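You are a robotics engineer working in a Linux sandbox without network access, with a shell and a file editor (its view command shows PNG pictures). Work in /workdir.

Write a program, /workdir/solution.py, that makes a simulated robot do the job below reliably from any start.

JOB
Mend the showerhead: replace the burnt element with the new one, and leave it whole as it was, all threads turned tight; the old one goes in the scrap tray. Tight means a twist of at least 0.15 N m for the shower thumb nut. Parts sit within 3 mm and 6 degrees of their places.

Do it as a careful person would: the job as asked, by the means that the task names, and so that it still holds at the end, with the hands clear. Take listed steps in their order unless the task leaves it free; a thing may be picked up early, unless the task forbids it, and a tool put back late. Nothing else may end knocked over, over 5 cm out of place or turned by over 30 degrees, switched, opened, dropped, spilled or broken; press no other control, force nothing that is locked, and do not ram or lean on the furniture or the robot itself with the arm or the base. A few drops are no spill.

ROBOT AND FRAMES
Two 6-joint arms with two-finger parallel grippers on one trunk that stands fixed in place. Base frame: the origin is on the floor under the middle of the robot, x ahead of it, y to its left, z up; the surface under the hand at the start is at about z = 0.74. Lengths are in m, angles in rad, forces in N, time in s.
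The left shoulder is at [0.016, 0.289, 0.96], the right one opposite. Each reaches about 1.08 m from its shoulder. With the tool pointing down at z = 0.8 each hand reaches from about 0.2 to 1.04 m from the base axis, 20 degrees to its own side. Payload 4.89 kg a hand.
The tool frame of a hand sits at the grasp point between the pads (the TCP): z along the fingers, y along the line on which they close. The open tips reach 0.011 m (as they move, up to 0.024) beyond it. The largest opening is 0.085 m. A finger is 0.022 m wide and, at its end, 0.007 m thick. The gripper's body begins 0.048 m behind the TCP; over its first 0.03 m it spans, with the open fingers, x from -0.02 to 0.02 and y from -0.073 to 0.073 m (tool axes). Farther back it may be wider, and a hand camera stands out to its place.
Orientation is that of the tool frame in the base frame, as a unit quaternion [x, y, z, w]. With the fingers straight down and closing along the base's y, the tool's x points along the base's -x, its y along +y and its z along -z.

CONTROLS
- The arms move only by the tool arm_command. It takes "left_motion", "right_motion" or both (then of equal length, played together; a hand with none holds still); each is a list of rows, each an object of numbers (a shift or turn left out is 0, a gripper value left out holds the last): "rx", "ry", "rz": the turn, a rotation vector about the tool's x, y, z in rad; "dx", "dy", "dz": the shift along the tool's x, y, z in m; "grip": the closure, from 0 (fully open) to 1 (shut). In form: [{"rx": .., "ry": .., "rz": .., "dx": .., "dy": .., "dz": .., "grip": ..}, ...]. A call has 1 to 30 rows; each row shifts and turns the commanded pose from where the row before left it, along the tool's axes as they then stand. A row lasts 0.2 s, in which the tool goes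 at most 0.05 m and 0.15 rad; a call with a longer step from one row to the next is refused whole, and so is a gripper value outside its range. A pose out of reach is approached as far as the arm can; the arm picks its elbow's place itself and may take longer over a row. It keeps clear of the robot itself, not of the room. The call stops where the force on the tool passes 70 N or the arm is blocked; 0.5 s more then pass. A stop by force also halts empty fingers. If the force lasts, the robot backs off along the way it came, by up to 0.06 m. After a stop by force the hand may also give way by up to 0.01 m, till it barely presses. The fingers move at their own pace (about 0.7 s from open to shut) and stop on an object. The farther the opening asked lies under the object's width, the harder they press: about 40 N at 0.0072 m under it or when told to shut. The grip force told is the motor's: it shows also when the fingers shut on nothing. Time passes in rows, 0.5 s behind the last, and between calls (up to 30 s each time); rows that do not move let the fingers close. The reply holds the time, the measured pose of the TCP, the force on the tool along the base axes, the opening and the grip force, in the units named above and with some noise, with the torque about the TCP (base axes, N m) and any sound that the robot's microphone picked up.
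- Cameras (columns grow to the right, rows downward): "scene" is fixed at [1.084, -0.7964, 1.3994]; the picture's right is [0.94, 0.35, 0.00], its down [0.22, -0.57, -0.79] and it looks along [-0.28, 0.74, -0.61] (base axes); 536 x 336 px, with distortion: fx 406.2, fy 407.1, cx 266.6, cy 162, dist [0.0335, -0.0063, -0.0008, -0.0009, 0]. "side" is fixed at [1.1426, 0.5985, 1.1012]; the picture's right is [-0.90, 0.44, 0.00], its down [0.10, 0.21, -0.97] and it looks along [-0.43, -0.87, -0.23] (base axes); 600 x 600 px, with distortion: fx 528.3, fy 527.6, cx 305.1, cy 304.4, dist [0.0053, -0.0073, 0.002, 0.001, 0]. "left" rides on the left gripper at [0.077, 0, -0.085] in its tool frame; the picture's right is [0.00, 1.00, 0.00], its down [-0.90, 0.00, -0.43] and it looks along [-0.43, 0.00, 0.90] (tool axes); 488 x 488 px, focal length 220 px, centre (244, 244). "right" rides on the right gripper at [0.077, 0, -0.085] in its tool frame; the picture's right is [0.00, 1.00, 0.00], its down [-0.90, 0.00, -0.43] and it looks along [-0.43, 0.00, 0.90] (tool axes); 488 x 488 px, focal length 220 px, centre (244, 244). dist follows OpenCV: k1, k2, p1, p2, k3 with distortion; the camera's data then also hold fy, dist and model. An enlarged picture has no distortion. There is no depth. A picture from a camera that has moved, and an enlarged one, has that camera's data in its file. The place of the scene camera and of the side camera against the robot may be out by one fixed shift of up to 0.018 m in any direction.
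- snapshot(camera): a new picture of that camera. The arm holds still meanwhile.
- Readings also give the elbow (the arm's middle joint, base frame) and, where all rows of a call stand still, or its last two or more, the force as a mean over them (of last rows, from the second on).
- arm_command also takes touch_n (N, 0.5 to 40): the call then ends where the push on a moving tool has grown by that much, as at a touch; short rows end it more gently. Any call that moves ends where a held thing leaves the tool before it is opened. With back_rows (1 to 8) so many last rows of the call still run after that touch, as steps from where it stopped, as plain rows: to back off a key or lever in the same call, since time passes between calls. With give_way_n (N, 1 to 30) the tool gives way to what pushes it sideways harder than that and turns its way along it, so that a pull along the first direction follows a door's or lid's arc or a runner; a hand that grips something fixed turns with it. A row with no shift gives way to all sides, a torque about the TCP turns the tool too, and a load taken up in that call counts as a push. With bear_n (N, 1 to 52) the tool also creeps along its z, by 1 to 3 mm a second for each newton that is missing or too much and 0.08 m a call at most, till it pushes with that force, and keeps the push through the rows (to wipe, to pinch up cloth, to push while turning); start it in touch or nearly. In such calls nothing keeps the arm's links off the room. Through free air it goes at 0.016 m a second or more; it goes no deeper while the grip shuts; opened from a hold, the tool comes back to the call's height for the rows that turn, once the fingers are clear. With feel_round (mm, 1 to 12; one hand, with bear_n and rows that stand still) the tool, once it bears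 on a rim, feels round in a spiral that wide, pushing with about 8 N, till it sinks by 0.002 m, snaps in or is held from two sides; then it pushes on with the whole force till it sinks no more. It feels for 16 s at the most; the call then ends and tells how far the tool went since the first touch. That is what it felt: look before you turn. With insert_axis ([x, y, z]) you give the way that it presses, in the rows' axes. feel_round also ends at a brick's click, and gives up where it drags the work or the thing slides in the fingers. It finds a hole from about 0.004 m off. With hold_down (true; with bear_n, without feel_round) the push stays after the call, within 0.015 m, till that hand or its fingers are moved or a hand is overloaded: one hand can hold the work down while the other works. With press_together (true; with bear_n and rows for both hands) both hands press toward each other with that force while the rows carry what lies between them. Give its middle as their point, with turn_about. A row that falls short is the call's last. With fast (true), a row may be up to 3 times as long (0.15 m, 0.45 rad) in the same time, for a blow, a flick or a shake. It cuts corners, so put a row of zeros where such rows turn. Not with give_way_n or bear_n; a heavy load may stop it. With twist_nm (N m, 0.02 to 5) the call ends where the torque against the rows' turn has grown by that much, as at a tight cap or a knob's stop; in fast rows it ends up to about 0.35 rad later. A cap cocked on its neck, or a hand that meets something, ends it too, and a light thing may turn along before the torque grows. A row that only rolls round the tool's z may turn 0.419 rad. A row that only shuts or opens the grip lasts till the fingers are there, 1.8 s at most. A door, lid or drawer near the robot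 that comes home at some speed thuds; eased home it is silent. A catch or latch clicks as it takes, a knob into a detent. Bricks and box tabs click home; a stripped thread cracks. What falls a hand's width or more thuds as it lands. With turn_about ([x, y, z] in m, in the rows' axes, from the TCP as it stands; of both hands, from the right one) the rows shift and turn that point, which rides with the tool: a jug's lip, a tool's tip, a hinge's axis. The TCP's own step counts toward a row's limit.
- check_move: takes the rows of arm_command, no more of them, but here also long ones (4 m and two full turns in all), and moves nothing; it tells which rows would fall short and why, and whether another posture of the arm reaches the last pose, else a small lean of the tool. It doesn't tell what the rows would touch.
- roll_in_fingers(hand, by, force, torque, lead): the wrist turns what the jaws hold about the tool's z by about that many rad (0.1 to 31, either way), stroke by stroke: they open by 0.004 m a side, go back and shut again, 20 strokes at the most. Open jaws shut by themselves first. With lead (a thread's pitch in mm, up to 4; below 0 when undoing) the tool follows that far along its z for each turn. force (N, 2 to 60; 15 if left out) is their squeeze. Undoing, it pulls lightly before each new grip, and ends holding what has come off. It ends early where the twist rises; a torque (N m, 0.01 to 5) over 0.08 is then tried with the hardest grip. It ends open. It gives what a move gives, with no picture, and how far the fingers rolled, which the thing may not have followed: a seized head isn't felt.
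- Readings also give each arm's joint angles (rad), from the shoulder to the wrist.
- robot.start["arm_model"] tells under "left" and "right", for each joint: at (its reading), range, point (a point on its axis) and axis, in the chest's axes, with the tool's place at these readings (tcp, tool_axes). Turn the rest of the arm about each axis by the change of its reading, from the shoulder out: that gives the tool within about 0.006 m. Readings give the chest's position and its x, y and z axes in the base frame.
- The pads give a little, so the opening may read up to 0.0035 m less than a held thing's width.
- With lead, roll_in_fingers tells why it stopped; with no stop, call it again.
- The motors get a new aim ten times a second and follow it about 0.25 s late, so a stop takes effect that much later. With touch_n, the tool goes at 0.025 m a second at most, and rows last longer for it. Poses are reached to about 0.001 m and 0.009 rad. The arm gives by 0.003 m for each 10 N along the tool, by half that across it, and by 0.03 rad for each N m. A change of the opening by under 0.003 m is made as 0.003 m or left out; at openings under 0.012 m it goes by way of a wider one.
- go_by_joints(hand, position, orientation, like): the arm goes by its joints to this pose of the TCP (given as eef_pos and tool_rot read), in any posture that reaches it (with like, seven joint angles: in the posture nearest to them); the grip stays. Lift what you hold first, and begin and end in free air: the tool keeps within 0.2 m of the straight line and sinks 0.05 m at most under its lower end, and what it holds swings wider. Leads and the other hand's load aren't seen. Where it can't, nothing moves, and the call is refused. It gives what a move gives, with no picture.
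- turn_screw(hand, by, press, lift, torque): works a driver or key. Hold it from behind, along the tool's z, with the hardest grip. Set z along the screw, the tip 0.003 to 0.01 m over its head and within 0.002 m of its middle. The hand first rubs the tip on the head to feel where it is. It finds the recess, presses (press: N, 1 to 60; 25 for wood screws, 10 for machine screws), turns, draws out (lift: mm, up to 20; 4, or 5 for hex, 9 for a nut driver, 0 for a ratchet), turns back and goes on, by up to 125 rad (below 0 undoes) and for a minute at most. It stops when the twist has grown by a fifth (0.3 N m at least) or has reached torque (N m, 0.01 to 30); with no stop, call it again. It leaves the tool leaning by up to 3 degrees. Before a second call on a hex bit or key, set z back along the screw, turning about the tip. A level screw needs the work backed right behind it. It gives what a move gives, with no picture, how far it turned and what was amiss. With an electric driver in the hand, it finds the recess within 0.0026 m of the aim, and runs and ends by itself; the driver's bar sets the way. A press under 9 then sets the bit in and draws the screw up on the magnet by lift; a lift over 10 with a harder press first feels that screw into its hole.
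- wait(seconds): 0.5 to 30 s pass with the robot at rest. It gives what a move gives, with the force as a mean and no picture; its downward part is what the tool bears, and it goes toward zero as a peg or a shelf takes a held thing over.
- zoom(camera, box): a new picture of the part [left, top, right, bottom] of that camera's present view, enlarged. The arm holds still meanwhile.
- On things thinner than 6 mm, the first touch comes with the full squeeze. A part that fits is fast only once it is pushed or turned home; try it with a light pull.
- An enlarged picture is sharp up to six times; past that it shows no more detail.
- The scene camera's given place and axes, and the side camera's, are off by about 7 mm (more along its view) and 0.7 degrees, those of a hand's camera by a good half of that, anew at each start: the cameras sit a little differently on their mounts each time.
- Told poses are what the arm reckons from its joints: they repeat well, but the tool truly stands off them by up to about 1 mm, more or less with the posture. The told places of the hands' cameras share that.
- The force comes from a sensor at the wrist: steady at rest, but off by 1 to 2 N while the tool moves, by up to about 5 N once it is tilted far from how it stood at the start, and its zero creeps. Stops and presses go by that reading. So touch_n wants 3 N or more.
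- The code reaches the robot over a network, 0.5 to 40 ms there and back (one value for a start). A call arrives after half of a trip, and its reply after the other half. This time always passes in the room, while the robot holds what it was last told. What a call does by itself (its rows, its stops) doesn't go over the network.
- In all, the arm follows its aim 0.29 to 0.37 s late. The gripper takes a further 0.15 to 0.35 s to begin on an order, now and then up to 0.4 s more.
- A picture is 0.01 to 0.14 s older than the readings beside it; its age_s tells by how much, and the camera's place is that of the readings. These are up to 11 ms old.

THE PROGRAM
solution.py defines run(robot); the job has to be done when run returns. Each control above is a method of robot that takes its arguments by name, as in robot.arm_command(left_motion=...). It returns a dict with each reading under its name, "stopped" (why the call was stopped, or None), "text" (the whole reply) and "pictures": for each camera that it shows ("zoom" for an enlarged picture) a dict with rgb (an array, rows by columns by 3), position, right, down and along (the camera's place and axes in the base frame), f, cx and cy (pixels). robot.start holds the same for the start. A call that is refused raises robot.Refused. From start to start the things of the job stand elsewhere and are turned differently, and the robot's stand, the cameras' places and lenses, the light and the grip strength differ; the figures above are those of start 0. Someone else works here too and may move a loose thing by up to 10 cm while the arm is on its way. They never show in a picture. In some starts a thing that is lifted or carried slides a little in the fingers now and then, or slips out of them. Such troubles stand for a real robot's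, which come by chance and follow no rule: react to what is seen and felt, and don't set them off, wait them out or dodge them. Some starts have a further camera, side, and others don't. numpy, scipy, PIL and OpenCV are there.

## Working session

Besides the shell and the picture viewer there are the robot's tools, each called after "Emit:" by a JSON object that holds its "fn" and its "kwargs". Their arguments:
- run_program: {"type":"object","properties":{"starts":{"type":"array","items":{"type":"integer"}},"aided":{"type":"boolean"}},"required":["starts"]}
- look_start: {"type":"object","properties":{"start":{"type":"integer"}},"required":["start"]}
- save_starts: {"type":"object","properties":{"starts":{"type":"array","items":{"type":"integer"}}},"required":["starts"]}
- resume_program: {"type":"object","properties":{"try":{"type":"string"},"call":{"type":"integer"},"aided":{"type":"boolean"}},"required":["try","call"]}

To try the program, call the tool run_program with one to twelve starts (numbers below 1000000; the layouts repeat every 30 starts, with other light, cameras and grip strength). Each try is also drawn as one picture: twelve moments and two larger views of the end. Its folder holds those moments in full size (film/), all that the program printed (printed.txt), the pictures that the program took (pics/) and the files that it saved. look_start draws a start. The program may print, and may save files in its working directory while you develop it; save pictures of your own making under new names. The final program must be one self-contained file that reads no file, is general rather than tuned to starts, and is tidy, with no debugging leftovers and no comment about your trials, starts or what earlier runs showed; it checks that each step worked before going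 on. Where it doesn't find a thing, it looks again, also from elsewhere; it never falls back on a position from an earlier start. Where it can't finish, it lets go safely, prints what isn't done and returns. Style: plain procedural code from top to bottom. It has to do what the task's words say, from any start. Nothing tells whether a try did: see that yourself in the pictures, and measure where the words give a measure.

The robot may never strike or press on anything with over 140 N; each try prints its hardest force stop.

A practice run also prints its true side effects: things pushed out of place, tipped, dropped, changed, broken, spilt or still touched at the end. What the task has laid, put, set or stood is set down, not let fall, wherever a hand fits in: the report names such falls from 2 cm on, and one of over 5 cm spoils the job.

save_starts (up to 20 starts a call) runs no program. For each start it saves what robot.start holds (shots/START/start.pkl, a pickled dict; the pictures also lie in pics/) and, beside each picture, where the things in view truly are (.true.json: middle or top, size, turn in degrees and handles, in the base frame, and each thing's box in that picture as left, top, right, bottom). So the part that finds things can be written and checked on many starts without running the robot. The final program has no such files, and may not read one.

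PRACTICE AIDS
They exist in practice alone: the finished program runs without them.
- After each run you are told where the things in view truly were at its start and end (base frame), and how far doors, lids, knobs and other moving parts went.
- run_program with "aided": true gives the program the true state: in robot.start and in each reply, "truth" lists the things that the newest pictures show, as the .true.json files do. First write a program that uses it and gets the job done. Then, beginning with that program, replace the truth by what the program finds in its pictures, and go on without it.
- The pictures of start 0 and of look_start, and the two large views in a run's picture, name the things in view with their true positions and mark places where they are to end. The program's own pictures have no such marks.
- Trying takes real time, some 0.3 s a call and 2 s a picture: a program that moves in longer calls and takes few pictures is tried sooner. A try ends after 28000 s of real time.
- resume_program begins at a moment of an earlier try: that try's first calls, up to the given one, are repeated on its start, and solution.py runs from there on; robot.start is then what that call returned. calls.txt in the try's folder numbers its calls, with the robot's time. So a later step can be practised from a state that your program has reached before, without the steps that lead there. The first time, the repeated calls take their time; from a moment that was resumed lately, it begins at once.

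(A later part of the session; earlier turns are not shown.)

```bash
cd /workdir; ls; cp -r src /tmp/src_v024; wc -l src/*
```

```text
__pycache__
dev
m.png
m2.png
mont.py
pics
runs
shots
solution.py
src
start0
  147 src/a_head.py
  312 src/b_see.py
   71 src/c_top.py
  160 src/d_move.py
  225 src/e_find.py
  250 src/f_hand.py
  224 src/g_steps.py
 1389 total
```

```bash
cd /workdir; cat src/a_head.py src/b_see.py
```

```text
"""Mend the showerhead: take it apart, swap the element, build it up again, scrap the old one.

From the bottom, the rod in the body carries: element, heating chamber, water spreader, spray
rose, sealing washer and thumb nut.  The right hand does the repair; it presses on the nut while
turning it, which keeps the body from turning along.  The left hand takes the burnt element to
the scrap tray if that is too far for the right one.  Lengths are in m and angles in rad.
"""
import cv2
import numpy as np
from scipy.optimize import least_squares
from scipy.spatial.transform import Rotation


class Trouble(Exception):
    """A step went wrong; it may be tried again."""


# ---------------------------------------------------------------- the kit and the robot

def ring(radius, z, count=60, x=0.0, lobes=0.0):
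    """Points and tangents of a level circle; lobes is the depth of twelve grip flutes."""
    a = np.arange(count) * 2 * np.pi / count
    r, slope = radius + lobes * np.cos(12 * a), -12 * lobes * np.sin(12 * a)
    c, s = np.cos(a), np.sin(a)
    tangents = np.c_[slope * c - r * s, slope * s + r * c, 0 * a]
    return np.c_[x + r * c, r * s, z + 0 * a, tangents / np.linalg.norm(tangents, axis=1, keepdims=True)]


def rectangle(half_x, half_y, z):
    """Points and tangents of a level rectangle."""
    rows = []
    for side in (-1, 1):
        rows += [(x, side * half_y, z, 1, 0, 0) for x in np.arange(0.0006 - half_x, half_x, 0.0008)]
        rows += [(side * half_x, y, z, 0, 1, 0) for y in np.arange(0.0006 - half_y, half_y, 0.0008)]
    return np.array(rows)


# A shape stands on its origin, its foot.  seat: the height of that over the board when fitted.
# width: its size between the pads.  tips: how far over its foot the finger tips take it.
# play: how far it may tilt and still slide down the rod.  drop: how far it slides by itself.
# rings: edges that look the same however it is turned.  keys: edges that repeat every `period`.
# sides: edges that help when it has fallen over.  mark: radius and height of a pattern on one end.
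# solid: cylinders (radius, bottom, top) that hide what is behind them.
ELEMENT = dict(
    radius=0.023, height=0.033, seat=0.030, width=0.0225, tips=0.016, play=0.05, period=np.pi,
    rings=np.r_[ring(0.009, 0.033), ring(0.0040, 0.033, 30)],
    keys=np.r_[rectangle(0.022, 0.0075, 0.005), ring(0.0034, 0.005, 24, 0.017), ring(0.0034, 0.005, 24, -0.017)],
    sides=np.r_[rectangle(0.022, 0.0075, 0.0), rectangle(0.022, 0.0075, 0.005)][::4],
    solid=[(0.012, 0.005, 0.029), (0.009, 0.029, 0.033)])
SHAPES = {
    'new element': ELEMENT,
    'burnt element': ELEMENT,
    'chamber': dict(
        radius=0.0285, height=0.040, seat=0.030, width=0.057, tips=0.024, play=0.06, mark=(0.004, 0.040),
        rings=np.r_[ring(0.0281, 0.040, 90), ring(0.0285, 0.0, 90), ring(0.004, 0.040, 30)],
        solid=[(0.0285, 0.0, 0.040)]),
    'spreader': dict(
        radius=0.024, height=0.008, seat=0.070, width=0.047, tips=0.0015, play=0.1, mark=(0.0175, 0.008),
        rings=np.r_[ring(0.024, 0.008, 90), ring(0.024, 0.0, 90), ring(0.0041, 0.008, 30)],
        solid=[(0.024, 0.0, 0.008)]),
    'rose': dict(
        radius=0.058, height=0.064, seat=0.034, width=0.028, tips=0.0525, play=0.04,
        rings=np.r_[ring(0.058, 0.0, 90), ring(0.048, 0.051, 90), ring(0.014, 0.064, 40), ring(0.004, 0.064, 20)],
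        solid=[(0.058, 0.0, 0.012), (0.052, 0.012, 0.03), (0.048, 0.03, 0.051), (0.014, 0.051, 0.064)]),
    'washer': dict(
        radius=0.0115, height=0.005, seat=0.098, width=0.023, tips=0.001, play=0.25, drop=0.011,
        rings=np.r_[ring(0.0115, 0.005), ring(0.0115, 0.0), ring(0.0042, 0.005, 30)],
        solid=[(0.0115, 0.0, 0.005)]),
    'nut': dict(
        radius=0.015, height=0.016, seat=0.103, width=0.030, tips=0.002, play=0.11, mark=(0.0035, 0.0),
        period=np.pi / 6,
        rings=np.r_[ring(0.0138, 0.0147), ring(0.0142, 0.0013)],
        keys=np.r_[ring(0.0138, 0.0147, 144, lobes=0.0006), ring(0.0142, 0.0013, 144, lobes=0.0006)],
        sides=np.array([(x, y, z, 0, 0, 1) for x, y in ring(0.014, 0.0, 30)[:, :2] for z in (0.004, 0.007, 0.01)]),
        solid=[(0.0137, 0.001, 0.0146)]),
    'body': dict(
        radius=0.058, height=0.1087, seat=0.0, period=np.pi,
        rings=np.r_[ring(0.0582, 0.040, 120), ring(0.0542, 0.040, 120), ring(0.002, 0.1087, 24)],
        keys=np.r_[ring(0.0018, 0.041, 16, 0.017), ring(0.0018, 0.041, 16, -0.017)],
        solid=[]),
}
COVERS = ['chamber', 'spreader', 'rose', 'washer', 'nut']          # what sits over the element
HOLE_RINGS = ((0.021, 16), (0.028, 24), (0.035, 24), (0.042, 32))  # the rose's spray holes
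HOLES = np.concatenate([ring(r, 0.051, n)[:, :3] for r, n in HOLE_RINGS])
TRAY_SIZE, TRAY_FLOOR, TRAY_RIM = (0.09, 0.11), 0.004, 0.022
THREAD, LEAD = 0.005, 0.001 / (2 * np.pi)     # the length of the nut's thread, and its advance per rad
TIGHT = 0.26                                  # N m, with a margin over the 0.15 that is asked
PUSH = 9.0                                    # N on the nut; its friction keeps the body from turning
BOARD_LEVEL = 0.748                           # roughly; it is measured by touch

BASES = {'left': np.array([0.06, 0.42]), 'right': np.array([0.06, -0.42])}
RESTS = {'left': [0.5, 0.45, 1.12, 0.0, 0.0], 'right': [0.5, -0.45, 1.12, 0.0, 0.0]}
REACH = 0.875                                 # from an arm's base, with the tool pointing down
SIDEWAYS = -np.pi / 2                         # the working yaw; it keeps the camera off the leaflet
SWING = 2.8                                   # how far the wrist rolls either way from its middle
LEANS = (-0.55, 1.3)                          # how far the tool leans near the board; the camera is low at the first
GIVE = 0.0005                                 # how far the aim must sink for each newton of push
LOOKOUTS = ((0.76, -0.15), (0.76, -0.4), (0.7, 0.0))     # from where the right camera sees the board
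UP = np.array([0.0, 0.0, 1.0])

# How far a fit may stray from its first guess: three shifts and three turns.
STANDING = np.array([0.02, 0.02, 1e-5, 1e-5, 1e-5, 0.3])
IN_HAND = np.array([0.005, 0.005, 0.003, 0.1, 0.1, 0.3])
LOOSELY = np.array([0.02, 0.02, 0.004, 0.02, 0.02, 0.3])


def spin(yaw):
    return Rotation.from_euler('z', yaw).as_matrix()


def yaw_of(axes):
    return np.arctan2(axes[1, 0], axes[0, 0])


def wrapped(angle, period):
    return (angle + period / 2) % period - period / 2


def middle_of(name, foot, axes):
    return foot + axes[:, 2] * SHAPES[name]['height'] / 2


def depth_of(name, axes):
    """How far a part so turned reaches below its middle."""
    shape = SHAPES[name]
    return shape['solid'][0][0] * np.hypot(*axes[:2, 2]) + shape['height'] / 2 * abs(axes[2, 2])


def span_from(hand, place):
    return np.linalg.norm(place[..., :2] - BASES[hand], axis=-1)


def middle_yaw(hand, place):
    """The tool's yaw at which the wrist is in the middle of its range when the hand is over a place."""
    x, y = place[:2] - BASES[hand]
    return np.arctan2(y, x) + np.arcsin(0.134 / np.hypot(x, y)) * np.sign(BASES[hand][1])


def in_reach(name, place, margin=0.0):
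    """Whether the hands that have to take a part can do so at this place."""
    hands = BASES if name == 'burnt element' else ['right']
    return np.all([span_from(hand, place) < REACH - margin for hand in hands], 0)


def tip_reach(gap):
    """How far the finger tips stand beyond the TCP at this opening."""
    return np.sqrt(0.057 ** 2 - (gap / 2 - 0.005) ** 2) - 0.0325


# ---------------------------------------------------------------- measuring in a picture

def make_view(picture, fix, blockers=()):
    """A picture with its camera's corrected place; blockers tell which points lie in the hand."""
    axes = np.stack([picture[k] for k in ('right', 'down', 'along')], 1)
    return dict(picture=picture, rgb=picture['rgb'].astype(np.float32), blockers=list(blockers),
                eye=picture['position'] + axes @ fix[:3], axes=axes @ Rotation.from_rotvec(fix[3:]).as_matrix(),
                f=picture['f'], centre=np.array([picture['cx'], picture['cy']]))


def project(view, points):
    local = (points - view['eye']) @ view['axes']
    return local[..., :2] / np.maximum(local[..., 2:], 1e-3) * view['f'] + view['centre']


def sample(image, pixels):
    """The image at a two-dimensional array of pixel places; zero outside it."""
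    return cv2.remap(image, pixels.astype(np.float32), None, cv2.INTER_LINEAR)


def solid_blocker(name, foot, axes, margin):
    def inside(points):
        local = (points - foot) @ axes
        r, z = np.hypot(local[..., 0], local[..., 1]), local[..., 2]
        hit = np.zeros(r.shape, bool)
        for radius, bottom, top in SHAPES[name]['solid']:
            hit |= (r < radius + margin) & (z > bottom - margin) & (z < top + margin)
        return hit
    return inside


def finger_blocker(tcp, tool, gap):
    def inside(points):
        x, y, z = np.moveaxis(np.abs((points - tcp) @ tool + [0, 0, 1]), -1, 0)
        outer = gap / 2 + np.where(z < 1.008, 0.04, 0.011)
        return (x < 0.014) & (y > gap / 2 - 0.001) & (y < outer) & (z < 1.001 + tip_reach(gap))
    return inside


def visible_edges(view, name, edges, foot, axes):
    """Those edges of a shape that the camera can see, with their normals in the picture."""
    points = edges[:, :3] @ axes.T + foot
    pixels = project(view, points)
    tangents = project(view, points + 0.0002 * edges[:, 3:] @ axes.T) - pixels
    lengths = np.linalg.norm(tangents, axis=1) + 1e-9
    normals = tangents[:, ::-1] * [1, -1] / lengths[:, None]
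    sight = points[:, None] + (view['eye'] - points)[:, None] * np.linspace(0.006, 0.8, 70)[:, None]
    seen = ((pixels > 5) & (pixels < np.array(view['rgb'].shape[1::-1]) - 6)).all(1) & (lengths > lengths.max() / 2)
    for inside in view['blockers'] + [solid_blocker(name, foot, axes, -0.0003)]:
        seen &= ~inside(sight).any(1)
    return edges[seen, :3], normals[seen]


def edge_strength(view, pixels, normals):
    """How steeply the picture changes across and along these normals at these pixel places."""
    if 'slopes' not in view:
        image = cv2.GaussianBlur(np.log(view['rgb'] + 30), (0, 0), 1.8)
        gy, gx = np.gradient(image, axis=(0, 1))
        view['slopes'] = np.stack([(gx * gx).mean(2), (gx * gy).mean(2), (gy * gy).mean(2)], -1)
    xx, xy, yy = np.moveaxis(sample(view['slopes'], pixels), -1, 0)
    nx, ny = normals[..., 0], normals[..., 1]
    across = np.maximum(xx * nx * nx + 2 * xy * nx * ny + yy * ny * ny, 0)
    return np.sqrt(across), np.sqrt(np.maximum(xx + yy - across, 0))


def edge_score(view, pixels, normals):
    """For each row of pixel places, how well the picture has edges there with these normals."""
    across, along = edge_strength(view, pixels, normals)
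    return ((across - 1.5 * along) / (np.hypot(across, along) + 0.02)).mean(-1)


def moved(foot, axes, change):
    return foot + change[:3], Rotation.from_rotvec(change[3:]).as_matrix() @ axes


def robust(misses):
    """Misses in pixels, with the large ones softened, weighted like a dozen independent ones."""
    return np.sign(misses) * np.sqrt(np.log1p((misses / 0.8) ** 2) * 12 / max(len(misses), 12))


def refine(view, name, edges, foot, axes, slack):
    """Pull a shape onto the nearest edges.  Gives its pose and the share of its edges that were met."""
    image = cv2.GaussianBlur(np.log(view['rgb'] + 30), (0, 0), 0.9)
    change = np.zeros(6)
    for width in (4.0, 3.0, 2.0):
        pose = moved(foot, axes, change)
        points, normals = visible_edges(view, name, edges, *pose)
        if len(points) < 20:
            return foot, axes, 0.0
        pixels = project(view, points @ pose[1].T + pose[0])
        steps = np.arange(-2 * width, 2 * width + 0.1, 0.25)
        line = sample(image, pixels[:, None] + normals[:, None] * steps[:, None])
        slope = np.linalg.norm(line[:, 4:] - line[:, :-4], axis=2)
        peak = np.where((slope[:, 1:-1] >= slope[:, :-2]) & (slope[:, 1:-1] >= slope[:, 2:]), slope[:, 1:-1], 0)
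        best = (np.sqrt(peak) * np.exp(-(steps[3:-3] / width) ** 2 / 2)).argmax(1)
        target = pixels + normals * steps[3:-3][best, None]
        strong = peak[np.arange(len(best)), best] > 0.025

        def misses(change):
            place, turn = moved(foot, axes, change)
            return ((project(view, points @ turn.T + place) - target) * normals).sum(1)

        change = least_squares(lambda x: np.r_[robust(misses(x)[strong]), x / slack], change,
                               x_scale=slack, max_nfev=12).x
    across, along = edge_strength(view, target[None], normals)
    near = np.abs(misses(change)) < 0.0004 * view['f'] / np.linalg.norm(foot - view['eye'])
    return (*moved(foot, axes, change), np.mean(strong & near & (across > 2.5 * along)))


def best_turn(view, name, foot, axes):
    """The turn about its own axis at which a shape's keys meet the picture best."""
    shape, found = SHAPES[name], [(-1.0, 0.0)]
    for yaw in np.arange(-shape['period'] / 2, shape['period'] / 2, 0.035):
        turn = axes @ spin(yaw)
        points, normals = visible_edges(view, name, shape['keys'], foot, turn)
        if len(points) >= 12:
            found.append((edge_score(view, project(view, points @ turn.T + foot)[None], normals)[0], yaw))
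    return axes @ spin(max(found)[1])


def best_shifts(view, name, edges, foot, axes, span, count):
    """The level shifts of up to span at which these edges meet the picture best."""
    points, normals = visible_edges(view, name, edges, foot, axes)
    if len(points) < 20:
        return []
    steps = np.arange(-span, span, max(2 * np.linalg.norm(foot - view['eye']) / view['f'], span / 45))
    shifts = np.stack(np.meshgrid(steps, steps, [0.0]), -1).reshape(-1, 3)
    score = edge_score(view, project(view, points @ axes.T + foot + shifts[:, None]), normals)
    grid = score.reshape(len(steps), -1).astype(np.float32)
    peaks = np.flatnonzero(grid == cv2.dilate(grid, np.ones((5, 5))))
    return shifts[peaks[np.argsort(-score[peaks])[:count]]]


def fit_outline(view, name, foot, axes, span, slack):
    """Pose of a shape near the given one, and the share of its edges that the picture confirms."""
    shape, found = SHAPES[name], [(foot, axes, 0.0)]
    for lift in np.unique((np.arange(-3, 3.1, 1.5) * slack[2]).round(3)):
        for shift in best_shifts(view, name, shape['rings'], foot + lift * UP, axes, span, 3):
            place, turn, share = refine(view, name, shape['rings'], foot + lift * UP + shift, axes, slack)
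            if 'keys' in shape:
                turn = best_turn(view, name, place, turn)
                edges = shape['keys'] if name == 'nut' else np.r_[shape['rings'], shape['keys']]
                place, turn, share = refine(view, name, edges, place, turn, slack)
            found.append((place, turn, share - 0.06 * (lift != 0)))
    return max(found, key=lambda fit: fit[2])


def outline(view, name, foot, axes):
    """The visible edges of a part in any pose, with the lines along which its sides turn away."""
    shape, (x, y, _) = SHAPES[name], (view['eye'] - foot) @ axes
    edges = [shape['rings'][::2], shape.get('sides', np.zeros((0, 6)))]
    for radius, bottom, top in shape['solid']:
        for side in (-1, 1) if np.hypot(x, y) > 1.2 * radius else ():
            a = np.arctan2(y, x) + side * np.arccos(radius / np.hypot(x, y))
            edges.append([(radius * np.cos(a), radius * np.sin(a), z, 0, 0, 1)
                          for z in np.arange(bottom, top, shape['radius'] / 12)])
    return visible_edges(view, name, np.concatenate(edges), foot, axes)


def shrunk(view, scale):
    small = dict(view, rgb=cv2.resize(view['rgb'], None, fx=scale, fy=scale, interpolation=cv2.INTER_AREA),
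                 f=view['f'] * scale, centre=(view['centre'] + 0.5) * scale - 0.5)
    small.pop('slopes', None)
    return small


def best_pose(views, name, middle, axes, shifts, turns=np.zeros((1, 3))):
    """Of these changes to a part's pose, the one that suits the views best: its score, middle and axes."""
    half, score = SHAPES[name]['height'] / 2 * UP, 0.0
    turned = Rotation.from_rotvec(turns).as_matrix() @ axes
    for view in views:
        points, normals = outline(view, name, middle - axes @ half, axes)
        if len(points) >= 15:
            places = (points - half) @ turned.transpose(0, 2, 1) + (middle + shifts)[:, None]
            score = score + edge_score(view, project(view, places), normals) / len(views)
    best = np.argmax(score)
    return np.max(score), middle + shifts[best], turned[best % len(turns)]


def fit_anyhow(views, name, place, span):
    """Foot, axes and score of a part that lies in any way at a place, or on something there.

    The first view, from above, gives guesses; the others tell their heights and choose among them."""
    shape, eye = SHAPES[name], views[0]['eye']
    pixel = shape['radius'] / 24
    views = [shrunk(view, min(np.linalg.norm(view['eye'] - place - 0.03 * UP) / view['f'] / pixel, 1.0)) for view in views]
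    steps = np.arange(-span, span, 2 * pixel)
    level_shifts = np.stack(np.meshgrid(steps, steps, [0.0]), -1).reshape(-1, 3)
    guesses = []
    for tilt in np.arange(0, 1.6, np.pi / 16):
        count = 32 if shape is ELEMENT else int(32 * np.sin(tilt)) + 1
        for heading in np.linspace(0, 2 * np.pi, count, endpoint=False):
            axes = Rotation.from_euler('ZX', [heading, tilt]).as_matrix()
            for lift in (0.0, 0.04, 0.08):
                middle = place + (eye - place) * (lift + depth_of(name, axes)) / (eye - place)[2]
                _, middle, _ = best_pose(views[:1], name, middle, axes, level_shifts)
                rises = np.arange(-0.02 if lift else -0.01, 0.03, 3 * pixel)[:, None]
                guesses.append(best_pose(views, name, middle, axes, rises * (eye - middle) / (eye - middle)[2]))
    chance = np.random.default_rng(0)
    for count, size in ((24, 1.5), (16, 1.5), (12, 1.0), (8, 0.7), (4, 0.5), (4, 0.3), (2, 0.2)):
        shifts, turns = chance.normal(0, size, (2, 500, 3)) * (np.arange(500) > 0)[:, None]
        guesses = [best_pose(views, name, middle, axes, shifts * pixel * [1, 1, 2], turns * 0.06)
                   for _, middle, axes in sorted(guesses, key=lambda guess: -guess[0])[:count]]
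    score, middle, axes = max(guesses, key=lambda guess: guess[0])
    return middle - axes[:, 2] * shape['height'] / 2, axes, score


def mark_strength(view, name, foot, axes):
    """How squarely the camera faces a part's marked end, and how much pattern it sees at the mark."""
    radius, z = SHAPES[name]['mark']
    points = np.array([ring(radius + off, z, 96)[:, :3] for off in (-0.0007, 0.0, 0.0007)]) @ axes.T + foot
    sight = view['eye'] - points.mean((0, 1))
    view = shrunk(view, min(np.linalg.norm(sight) / view['f'] / 0.00025, 1.0))
    shade = np.log(view['rgb'] + 30)
    pattern = np.abs(cv2.GaussianBlur(shade, (0, 0), 1.0) - cv2.GaussianBlur(shade, (0, 0), 4.0)).mean(2)
    return sight @ axes[:, 2] / np.linalg.norm(sight) * (1 if z else -1), sample(pattern, project(view, points)).mean()


def right_way_round(views, name, foot, axes):
    """Of the two poses that give a part the same outline, the one that agrees with its mark."""
    poses = [(foot, axes), (foot + axes[:, 2] * SHAPES[name]['height'], axes * [1, -1, -1])]
    if 'mark' not in SHAPES[name]:
        return poses[0]
    _, strength, k = max((*mark_strength(view, name, *poses[k]), k) for view in views for k in (0, 1))
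    return poses[k if strength > 0.035 else 1 - k]


def palette(view, name, foot, axes):
    """The colours inside a part's outline, with their brightness counting little."""
    inner = np.concatenate([ring(share * radius, z, 12)[:, :3] for radius, bottom, top in SHAPES[name]['solid']
                            for z in np.linspace(bottom, top, 5)[1:-1] for share in (0.5, 0.85)])
    pixels = project(view, inner @ axes.T + foot)
    shade = np.log(sample(cv2.GaussianBlur(view['rgb'], (0, 0), 1.5), pixels[None])[0] + 20)
    return shade - 0.8 * shade.mean(1, keepdims=True)


def likeness(colours, others):
    """The share of either palette that the other one has too."""
    near = np.linalg.norm(colours[:, None] - others, axis=2) < 0.06
    return min(near.any(0).mean(), near.any(1).mean())


def dark_dots(view):
    grey = cv2.GaussianBlur(view['rgb'].mean(2), (0, 0), 0.7)
    ground = cv2.morphologyEx(grey, cv2.MORPH_CLOSE, cv2.getStructuringElement(cv2.MORPH_ELLIPSE, (17, 17)))
    dark = 1 - grey / (ground + 1)
    _, _, boxes, middles = cv2.connectedComponentsWithStats(((dark > 0.25) & (ground > 40)).astype(np.uint8))
    w, h, area = boxes[:, 2:].T
    return middles[(area >= 6) & (area <= 170) & (np.maximum(w, h) < 1.8 * np.minimum(w, h)) & (area > 0.6 * w * h)]


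def fit_rose(view, name, foot, axes, span, slack):
    """Pose of the rose from its spray holes, the share of them found, and the pairs (hole, pixel)."""
    dots = dark_dots(view)
    if len(dots) < 20:
        return foot, axes, 0.0, None
    steps = np.arange(-span, span, 0.0008)
    shifts = np.stack(np.meshgrid(steps, steps), -1).reshape(-1, 2)
    eye = (view['eye'] - foot) @ axes - HOLES[0, 2] * UP
    rays = np.c_[(dots - view['centre']) / view['f'], np.ones(len(dots))] @ view['axes'].T @ axes
    best = (-1.0, None)
    for lift in np.unique((np.arange(-3, 3.1, 0.5) * slack[2]).round(3)):
        flat = eye[:2] + rays[:, :2] * (lift - eye[2]) / rays[:, 2:]
        middles = shifts + (eye[:2] - shifts) * lift / eye[2]
        radii = np.linalg.norm(flat - middles[:, None], axis=2)
        off = np.abs(radii[..., None] - [r for r, _ in HOLE_RINGS]).min(2)
        votes = np.exp(-(off / 0.0007) ** 2).sum(1)
        if votes.max() > best[0]:
            best = (votes.max(), foot + axes @ np.r_[middles[votes.argmax()], lift])

    def pairs(place, turn, within):
        gaps = np.linalg.norm(project(view, HOLES @ turn.T + place)[:, None] - dots, axis=2)
        near = gaps.min(1) < within * view['f'] / np.linalg.norm(place - view['eye'])
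        return HOLES[near], dots[gaps.argmin(1)[near]], near.sum() - 0.02 * gaps.min(1)[near].sum()

    foot = best[1]
    axes = max((axes @ spin(yaw) for yaw in np.arange(-np.pi / 8, np.pi / 8, 0.015)),
               key=lambda turn: pairs(foot, turn, 0.0015)[2])
    change = np.zeros(6)
    for within in (0.0025, 0.0015, 0.0006):
        holes, pixels, _ = pairs(*moved(foot, axes, change), within)

        def misses(change):
            place, turn = moved(foot, axes, change)
            return np.r_[3 * robust((project(view, holes @ turn.T + place) - pixels).ravel()), change / slack]

        change = least_squares(misses, change, x_scale=slack).x
    return (*moved(foot, axes, change), len(holes) / len(HOLES), (holes, pixels))


def rod_tip(view, body):
    """The foot of the brass rod, from its end that stands out of the rose, or None."""
    steps = np.arange(-0.006, 0.006, 0.0001)
    points = body + np.stack(np.meshgrid(steps, steps, [0.105]), -1)[:, :, 0]
    shade = np.log(sample(cv2.GaussianBlur(view['rgb'], (0, 0), 1.0), project(view, points)) + 20)
    yellow = shade[..., 1] - shade[..., 2]
    brass = yellow > np.percentile(yellow, (30, 90)).mean()
    return np.r_[points[brass].mean(0)[:2], body[2]] if points[brass].std(0).max() < 0.0023 else None


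def camera_fix(sightings, foot, axes):
    """The hand camera's error on its mount, from pictures of the resting rose at several wrist angles."""
    def misses(x):
        turn, place = spin(x[8]) @ axes, foot + [x[6], x[7], 0]
        off = [(project(make_view(picture, x[:6]), holes @ turn.T + place) - pixels).ravel()
               for picture, holes, pixels in sightings]
        return np.concatenate(off + [x[:3] / 0.008, x[3:6] / 0.012])

    result = least_squares(misses, np.zeros(9), x_scale=1e-3)
    return result.x[:6], foot + [*result.x[6:8], 0], np.sqrt(np.mean(result.fun ** 2))
```

```bash
cd /workdir; cat src/c_top.py src/d_move.py
```

```text
# ---------------------------------------------------------------- the board, seen from above

CELL = 0.002
GRID = np.stack(np.meshgrid(np.arange(0.5, 1.1, CELL), np.arange(-0.8, 0.5, CELL), indexing='ij'), -1)


def disc(radius):
    return cv2.getStructuringElement(cv2.MORPH_ELLIPSE, (2 * round(radius / CELL) + 1,) * 2)


def patches(mask, least):
    """The connected parts of a mask that cover at least that area, the largest first."""
    count, labels, boxes, _ = cv2.connectedComponentsWithStats(mask.astype(np.uint8), connectivity=4)
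    order = sorted(range(1, count), key=lambda k: -boxes[k, 4])
    return [labels == k for k in order if boxes[k, 4] * CELL ** 2 >= least]


def hull_of(mask):
    mask = mask.astype(np.uint8)
    return cv2.fillConvexPoly(0 * mask, cv2.convexHull(cv2.findNonZero(mask)), 1)


def around(place, radius):
    return np.linalg.norm(GRID - place[:2], axis=2) < radius


def top_view(view, level):
    """The picture laid onto a level: its colours, and what of it the fingers leave in sight."""
    pixels = project(view, np.dstack([GRID, np.full(GRID.shape[:2], level)]))
    shade = np.log(sample(cv2.GaussianBlur(view['rgb'], (0, 0), 0.7), pixels) + 12)
    return shade, ((pixels > 3) & (pixels < view['centre'] * [1.98, 1.15])).all(2)


def read_board(view, level):
    """Masks of the bare wood and of the things that lie on it."""
    shade, seen = top_view(view, level)
    tint = shade - shade.mean(2, keepdims=True)
    wood = np.median(tint[seen & (tint[..., 0] - tint[..., 2] > 0.2)], 0)
    gx, gy = np.gradient(cv2.GaussianBlur(shade, (0, 0), 0.8), axis=(0, 1))
    edges = np.sqrt((gx ** 2 + gy ** 2).mean(2))
    plain = seen & (np.linalg.norm(tint - wood, axis=2) < 0.6 * np.linalg.norm(wood)) & (edges < 0.06)
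    plain = cv2.morphologyEx(plain.astype(np.uint8), cv2.MORPH_OPEN, disc(0.004))
    pieces = patches(plain, 0.003)
    if not pieces:
        raise Trouble('the repair board is not in view')
    board = hull_of(pieces[0])
    things = cv2.morphologyEx(board & ~np.any(pieces, 0), cv2.MORPH_OPEN, disc(0.008))
    return (board > 0) & (things == 0), things > 0


def read_changes(view, before, level):
    """Mask of what is new since an earlier picture from the same place; shadows do not count."""
    shade, seen = top_view(view, level)
    change = shade - top_view(before, level)[0]
    change -= np.median(change[seen], 0)
    new = seen & ((change.std(2) > 0.09) | (change.mean(2) > 0.3))
    return cv2.morphologyEx(new.astype(np.uint8), cv2.MORPH_CLOSE, disc(0.004)) > 0


def read_tray(view, level):
    """The middle of the red scrap tray, or None, and whether something lies in it."""
    shade, seen = top_view(view, level + TRAY_RIM)
    red = seen & (shade[..., 0] - shade[..., 1] - 2 * np.maximum(shade[..., 1] - shade[..., 2], 0) > 0.3)
    for patch in patches(cv2.morphologyEx(red.astype(np.uint8), cv2.MORPH_CLOSE, disc(0.004)), 0.003):
        border = cv2.convexHull(GRID[patch].astype(np.float32))
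        middle, size, _ = cv2.minAreaRect(border)
        if np.abs(np.sort(size) - TRAY_SIZE).max() < 0.015 and cv2.contourArea(border) > 0.88 * np.prod(size):
            return np.r_[middle, level], cv2.erode(hull_of(patch) & ~patch, disc(0.006)).any()
    return None, False


# ---------------------------------------------------------------- moving
# An aim is x, y, z, yaw and lean of a TCP; with no lean its fingers point straight down.

def call(job, control, **arguments):
    try:
        job['now'].update(getattr(job['robot'], control)(**arguments))
    except job['robot'].Refused as refusal:
        raise Trouble(f'{control} was refused: {refusal}')
    return job['now']


def tool_axes(aim):
    return spin(aim[3]) @ np.diag([-1.0, 1.0, -1.0]) @ Rotation.from_euler('y', aim[4]).as_matrix()


def pose(job, hand):
    now = job['now']
    return np.array(now[hand + '_eef_pos']), Rotation.from_quat(now[hand + '_tool_rot']).as_matrix()


def gap_of(job, hand):
    return job['now'][hand + '_finger_gap']


def measured_aim(job, hand):
    tcp, tool = pose(job, hand)
    middle = middle_yaw(hand, tcp)
    return np.r_[tcp, middle + wrapped(yaw_of(-tool) - middle, 2 * np.pi), np.arcsin(tool[2, 0])]


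def shifted(aim, x=0.0, y=0.0, z=0.0, yaw=0.0):
    return aim + [x, y, z, yaw, 0.0]


def plan_rows(start, legs, step, roll):
    """Rows along legs, each an aim or a finger opening, and the aim after each row."""
    rows, aims = [], [start]
    for leg in legs:
        if np.isscalar(leg):
            rows.append({'grip': float(np.clip(1 - leg / 0.085, 0, 1))})
            aims.append(aims[-1])
            continue
        way = leg - aims[-1]
        turn_step = roll if leg[4] == aims[-1][4] == 0 and np.linalg.norm(way[:3]) < 0.0015 else 0.14
        count = int(np.ceil(max(np.linalg.norm(way[:3]) / step, np.linalg.norm(way[3:]) / turn_step, 1)))
        for aim in np.linspace(aims[-1], leg, count + 1)[1:]:
            tool = tool_axes(aims[-1])
            row = np.r_[tool.T @ (aim - aims[-1])[:3], Rotation.from_matrix(tool.T @ tool_axes(aim)).as_rotvec()]
            rows.append(dict(zip(('dx', 'dy', 'dz', 'rx', 'ry', 'rz'), row.round(7).tolist())))
            aims.append(aim)
    return rows, aims


def check_hold(job, hand):
    held = job['held']
    if not held or held['hand'] != hand:
        return
    slack = gap_of(job, hand) - SHAPES[held['name']]['width']
    if not -0.010 < slack < 0.002 or 'left the tool' in (job['now']['stopped'] or ''):
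        job['held'] = None
        raise Trouble(f"the {held['name']} is not between the fingers")


def move(job, hand, *legs, step=0.04, roll=0.4, **guard):
    """Go along the legs.  With a guard (touch_n or twist_nm), tells whether that ended the move."""
    rows, aims = plan_rows(job['aim'][hand], legs, step, roll)
    for first in range(0, len(rows), 30):
        stopped = call(job, 'arm_command', **{hand + '_motion': rows[first:first + 30]}, **guard)['stopped']
        path = aims[first:first + 31]
        job['aim'][hand] = path[-1]
        if stopped:
            here = measured_aim(job, hand)
            line = np.linspace(path[:-1], path[1:], 50).reshape(-1, 5)
            job['aim'][hand] = line[np.linalg.norm((line - here) * [1, 1, 1, 0.1, 0.1], axis=1).argmin()]
            job['aim'][hand][2] = here[2]
        check_hold(job, hand)
        if stopped and not guard:
            raise Trouble(f'the {hand} hand was {stopped}')
        if stopped:
            return True
    return False


def settle(job, hand, aim):
    """Make a short move that ends exactly at the aim, whatever went before."""
    call(job, 'go_by_joints', hand=hand, position=aim[:3].tolist(), like=job['now'][hand + '_joint angles'],
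         orientation=Rotation.from_matrix(tool_axes(aim)).as_quat().tolist())
    job['aim'][hand] = aim
    check_hold(job, hand)


def lower(job, hand, z, step=0.003):
    """Go down to z, or to where a touch is felt twice.  Gives the height reached."""
    goal, touch = np.r_[job['aim'][hand][:2], z, job['aim'][hand][3:]], np.inf
    while move(job, hand, goal, step=step, touch_n=5) and pose(job, hand)[0][2] < touch - 0.0007:
        touch = pose(job, hand)[0][2]
    return pose(job, hand)[0][2]


def push_of(job, hand):
    return job['now'][hand + '_contact_force'][2]


def press(job, force):
    """Let the right hand bear down with that force on what it grips."""
    for _ in range(4):
        missing = force - (push_of(job, 'right') - job['held']['idle_push'])
        if abs(missing) < 2:
            return
        move(job, 'right', shifted(job['aim']['right'], z=-GIVE * min(missing, 10)), step=0.003)


def clear_height(job, lean=0.0):
    """The TCP height at which the fingers, or what they hold, pass over the showerhead."""
    held, below = job['held'], 0.031
    if held:
        middle = middle_of(held['name'], held['foot'], held['axes'])
        below = max(middle[2] + depth_of(held['name'], held['axes']), below)
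    return job['level'] + 0.124 + below + 0.05 * abs(np.sin(lean))


def upright(aim):
    """The aim with no lean that has the wrist over the same place."""
    return np.r_[aim[:2] - 0.17 * tool_axes(aim)[:2, 2], aim[2:4], 0.0]


def rise(job, hand, step=0.04):
    """Go up to the clear height and let the tool hang straight."""
    aim = job['aim'][hand]
    if aim[2] < clear_height(job, aim[4]) - 0.001:
        move(job, hand, shifted(aim, z=clear_height(job, aim[4]) - aim[2]), step=step)
    if abs(aim[4]) > 0.02:
        move(job, hand, upright(job['aim'][hand]))


def rest(job, hand):
    """Take the hand up and back over the leaflet, out of the way."""
    home = np.array(RESTS[hand])
    if not np.allclose(job['aim'][hand], home):
        rise(job, hand)
        x, y = job['aim'][hand][:2]
        move(job, hand, np.r_[min(x, 0.68), y, home[2:]], home)


def travel(job, hand, place, yaw=SIDEWAYS, z=0.0, lean=0.0):
    """Bring the TCP over a place, at the clear height or at a greater z, by a way that is free."""
    rest(job, 'left' if hand == 'right' else 'right')
    rise(job, hand)
    goal = np.r_[place[:2], max(z, clear_height(job, lean)), yaw, lean]
    legs = [upright(goal), goal] if lean else [goal]
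    if job['aim'][hand][0] < 0.6:
        legs.insert(0, np.r_[0.68, goal[1], RESTS[hand][2:]])
    if np.abs(goal - job['aim'][hand]).max() > 0.01:
        move(job, hand, *legs)
    if (np.abs(measured_aim(job, hand) - goal) > [0.02, 0.02, 0.02, 0.1, 0.1]).any():
        job['aim'][hand] = measured_aim(job, hand)
        raise Trouble(f'the {hand} hand does not reach that far')
    settle(job, hand, goal)
```

```bash
cd /workdir; cat src/e_find.py
```

```text
# ---------------------------------------------------------------- finding things

def picture_view(job, hand, picture):
    """The view of a hand's camera, whose place is reckoned from the TCP so that the two agree."""
    tcp, tool = pose(job, hand)
    picture = dict(picture, position=tcp + tool @ job['cameras'][hand]['eye'])
    return make_view(picture, job['fix'][hand], [finger_blocker(tcp, tool, gap_of(job, hand))])


def look_round(job, hand):
    return picture_view(job, hand, call(job, 'snapshot', camera=hand)['pictures'][hand])


def look_at(job, hand, point, radius):
    """An enlarged view of what lies within radius of a point."""
    tcp, tool = pose(job, hand)
    camera = job['cameras'][hand]
    local = ((point - tcp) @ tool - camera['eye']) @ camera['axes']
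    size = 2 * camera['centre']
    half = np.clip(camera['f'] * radius / local[2], size[0] / 12, size[0] / 2)
    middle = np.clip(camera['centre'] + camera['f'] * local[:2] / local[2], half, size - half)
    box = np.r_[middle - half, middle + half].round().astype(int).tolist()
    return picture_view(job, hand, call(job, 'zoom', camera=hand, box=box)['pictures']['zoom'])


def colour_fits(view, name, foot, axes):
    """Tell apart loose parts that have like outlines, by the colour of their tops."""
    top = ring(0.0068, SHAPES[name]['height'] - 0.001, 24)[:, :3] @ axes.T + foot
    red, green, _ = np.median(sample(view['rgb'], project(view, top)[None])[0], 0)
    bright = green > 1.3 * np.median(view['rgb'][..., 1])
    return {'washer': red > 1.6 * green, 'new element': bright, 'burnt element': not bright}.get(name, True)


def measure(job, hand, name, foot, axes, span, slack):
    """Look at a part that is within span of the given pose.  Gives its foot and axes, or None."""
    view = look_at(job, hand, middle_of(name, foot, axes), 1.25 * SHAPES[name]['radius'] + span + 0.006)
    foot, axes, share = (fit_rose if name == 'rose' else fit_outline)(view, name, foot, axes, span, slack)[:3]
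    loose = foot[2] < job['level'] + 0.01 and name != 'body'
    if share < 0.45 or loose and not colour_fits(view, name, foot, axes):
        return None
    if name != 'body' and not job['held']:
        job['palettes'][name] = palette(view, name, foot, axes)
    return right_way_round([view], name, foot, axes) if loose else (foot, axes)


def survey(job, lookout=LOOKOUTS[0]):
    """Look down on the whole board, and note what is bare of it and where the tray is.  Gives the view."""
    move(job, 'right', 0.085)
    travel(job, 'right', lookout, yaw=0.0, z=job['level'] + 0.41)
    view = look_round(job, 'right')
    job['bare'], job['things'] = read_board(view, job['level'])
    job['surveys'][lookout] = view['picture']
    tray = read_tray(view, job['level'])[0]
    if tray is not None:
        job['tray'] = tray
    return view


def outline_on_board(view, name, foot, level):
    """Mask of the board that a standing part covers or hides."""
    shape, mask = SHAPES[name], np.zeros(GRID.shape[:2], bool)
    for radius, bottom, top in shape['solid'] + [(shape['radius'], 0.0, 0.04 if name == 'body' else 0.005)]:
        for z in foot[2] + np.linspace(bottom, top, 4):
            scale = (view['eye'][2] - level) / (view['eye'][2] - z)
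            middle = view['eye'][:2] + (foot[:2] - view['eye'][:2]) * scale
            mask |= around(middle, radius * scale + 0.007)
    return mask


def candidates(job, name, lookout):
    """Places of things that could be this part, and whether they are new since the last lift; the likeliest first."""
    view = survey(job, lookout)
    known = np.zeros(GRID.shape[:2], bool) if job['tray'] is None else around(job['tray'], 0.06)
    for other, foot in job['places'].items():
        if other != name and not (name == 'body' and other in job['fitted']):
            known |= outline_on_board(view, other, foot, job['level'])
    before = make_view(job['before'].get(lookout, view['picture']), job['fix']['right'])
    new = read_changes(view, before, job['level']) & ~job['bare']
    shape, found = SHAPES[name], []
    for cost, mask in ((0.0, new & ~known), (0.5, job['things'] & ~known), (1.0, new)):
        for patch in patches(cv2.morphologyEx(mask.astype(np.uint8), cv2.MORPH_OPEN, disc(0.006)), 0.0003):
            middle = np.r_[GRID[patch].mean(0), job['level']]
            middle += (view['eye'] - middle) * [1, 1, 0] * shape['height'] / 2 / (view['eye'][2] - job['level'])
            misfit = abs(np.log(np.sqrt(patch.sum() / np.pi) * CELL / (shape['radius'] + 0.006)))
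            if misfit < 0.8 and middle[0] > 0.58 and all(np.linalg.norm(middle - place) > 0.02 for _, place, _ in found):
                found.append((cost + misfit, middle, (new & ~known)[patch].mean() > 0.1))
    return [candidate[1:] for candidate in sorted(found, key=lambda candidate: candidate[0])[:5]]


def search(job, name, inspect):
    """Inspect the last known place of a thing, then likely places seen from several viewpoints."""
    found = name in job['places'] and inspect(job['places'][name], 0.012)
    for lookout in () if found else LOOKOUTS:
        for place, _ in candidates(job, name, lookout):
            found = inspect(place, 0.035)
            if found:
                return found
    return found


def hover(job, place, z=0.0):
    """Bring the right hand over a place, or as near to that as it may go."""
    base = BASES['right']
    x, y = base + (place[:2] - base) * min(REACH / span_from('right', place), 1.0)
    travel(job, 'right', (max(x, 0.64), y), z=z)


def seat_of(job, name):
    return job['places']['body'] + UP * SHAPES[name]['seat']


def measure_body(job, place, span):
    """Find the rod by the rose's holes or by the body's rim.  Gives the body's foot and axes, or None."""
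    for mark in ('rose', 'body') if 'rose' in job['fitted'] else ('body', 'rose'):
        foot = np.r_[place[:2], job['level'] + SHAPES[mark]['seat']]
        found = measure(job, 'right', mark, foot, np.eye(3), span, STANDING if job['calibrated'] else LOOSELY)
        if found:
            job['places']['body'] = np.r_[found[0][:2], job['level']]
            job['places'].update({name: seat_of(job, name) for name in job['fitted']})
            return job['places']['body'], found[1]
    return None


def look_for_body(job):
    def inspect(place, span):
        hover(job, place)
        return measure_body(job, place, span)
    return search(job, 'body', inspect)


def find_body(job):
    found = look_for_body(job)
    if not found:
        raise Trouble('the showerhead was not found')
    return found


def find_on_rod(job, name):
    """Gives the foot and axes of a part if it sits on its seat as the topmost one, else None."""
    found = look_for_body(job) and measure(job, 'right', name, seat_of(job, name), np.eye(3), 0.004, STANDING)
    if found:
        job['fitted'] = [other for other in job['fitted'] if other != name] + [name]
        job['places'][name] = found[0]
    return found


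def inspect_anyhow(job, name, place, span):
    """Look at a place from above and from three sides.  Gives foot and axes if the part lies there, else None."""
    others = [solid_blocker(other, foot, np.eye(3), 0.001) for other, foot in job['places'].items()
              if other != name and np.linalg.norm((foot - place)[:2]) < 0.1]
    views, place = [], np.r_[place[:2], job['level']]
    for x, y in ((0, 0), (0.12, 0), (0, 0.12), (-0.12, 0)):
        hover(job, place + [x, y - 0.077, 0], job['level'] + 0.21)
        views.append(look_at(job, 'right', place + 0.05 * UP, SHAPES[name]['radius'] + span + 0.03))
        views[-1]['blockers'] += others
    foot, axes, score = fit_anyhow(views, name, place, span)
    colours = np.concatenate([palette(view, name, foot, axes) for view in views])
    if score > 0.2 and likeness(colours, job['palettes'].get(name, colours)) > 0.35:
        return right_way_round(views, name, foot, axes)
    return None


def find_fallen(job, name):
    """Look for a part that has fallen over, or onto or beside something.  Gives its foot and axes."""
    for lookout in LOOKOUTS:
        seen = candidates(job, name, lookout)
        places = [place for place, new in seen if new]
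        if lookout == LOOKOUTS[0]:
            places += [job['places'][other] for other in (name, 'body') if other in job['places']]
        for place in places + [place for place, new in seen if not new]:
            span = 0.065 - SHAPES[name]['radius'] if place is job['places']['body'] else 0.0
            found = inspect_anyhow(job, name, place, max(span, 0.033))
            if found:
                return found
    raise Trouble(f'the {name} was not found')


def find_loose(job, name):
    """Find a part that is off the rod, wherever it has got to.  Gives its foot and axes."""
    def inspect(place, span):
        hover(job, place)
        return measure(job, 'right', name, np.r_[place[:2], job['level']], np.eye(3), span, STANDING)
    foot, axes = search(job, name, inspect) or find_fallen(job, name)
    job['places'][name] = foot
    return foot, axes


def take_stock(job, name):
    """Look over the board before a part is taken, and find again any other that has been shifted."""
    survey(job)
    shifted_parts = [other for other, foot in job['places'].items() if other not in job['fitted'] + ['body', name]
                     and job['bare'][around(foot, SHAPES[other]['solid'][0][0])].mean() > 0.2]
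    for other in shifted_parts:
        find_loose(job, other)
    if shifted_parts:
        survey(job)


def find_tray(job):
    for lookout in LOOKOUTS[::-1]:
        if job['tray'] is None:
            survey(job, lookout)
    if job['tray'] is None:
        raise Trouble('the scrap tray was not found')


def free_spot(job, name):
    """A place on the board for this part that leaves room for those still to come off the rod."""
    bare = job['bare'].copy()
    from_rod = np.linalg.norm(GRID - job['places']['body'][:2], axis=2)
    board = hull_of(bare)
    from_edge = cv2.distanceTransform(board, cv2.DIST_L2, 5) * CELL
    for part in sorted(set(job['fitted'] + [name]), key=lambda part: (-SHAPES[part]['radius'], part)):
        radius = max(SHAPES[part]['radius'], SHAPES[part]['width'] / 2 + 0.012)
        from_things = cv2.distanceTransform((bare | (board == 0)).astype(np.uint8), cv2.DIST_L2, 5) * CELL
        room = np.min([from_things - radius, 2 * (from_edge - radius), from_rod - 0.085 - radius], 0)
        stretch = np.maximum(span_from('right', GRID) - (REACH - 0.09), 0)
        merit = np.where(in_reach(part, GRID, 0.02), np.minimum(room, 0.045) - 0.03 * from_rod - 0.2 * stretch, -1)
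        best = np.unravel_index(merit.argmax(), merit.shape)
        if part == name and room[best] > 0.005:
            return np.r_[GRID[best], job['level']]
        bare &= ~around(GRID[best], radius)
    raise Trouble(f'there is no room on the board for the {name}')
```

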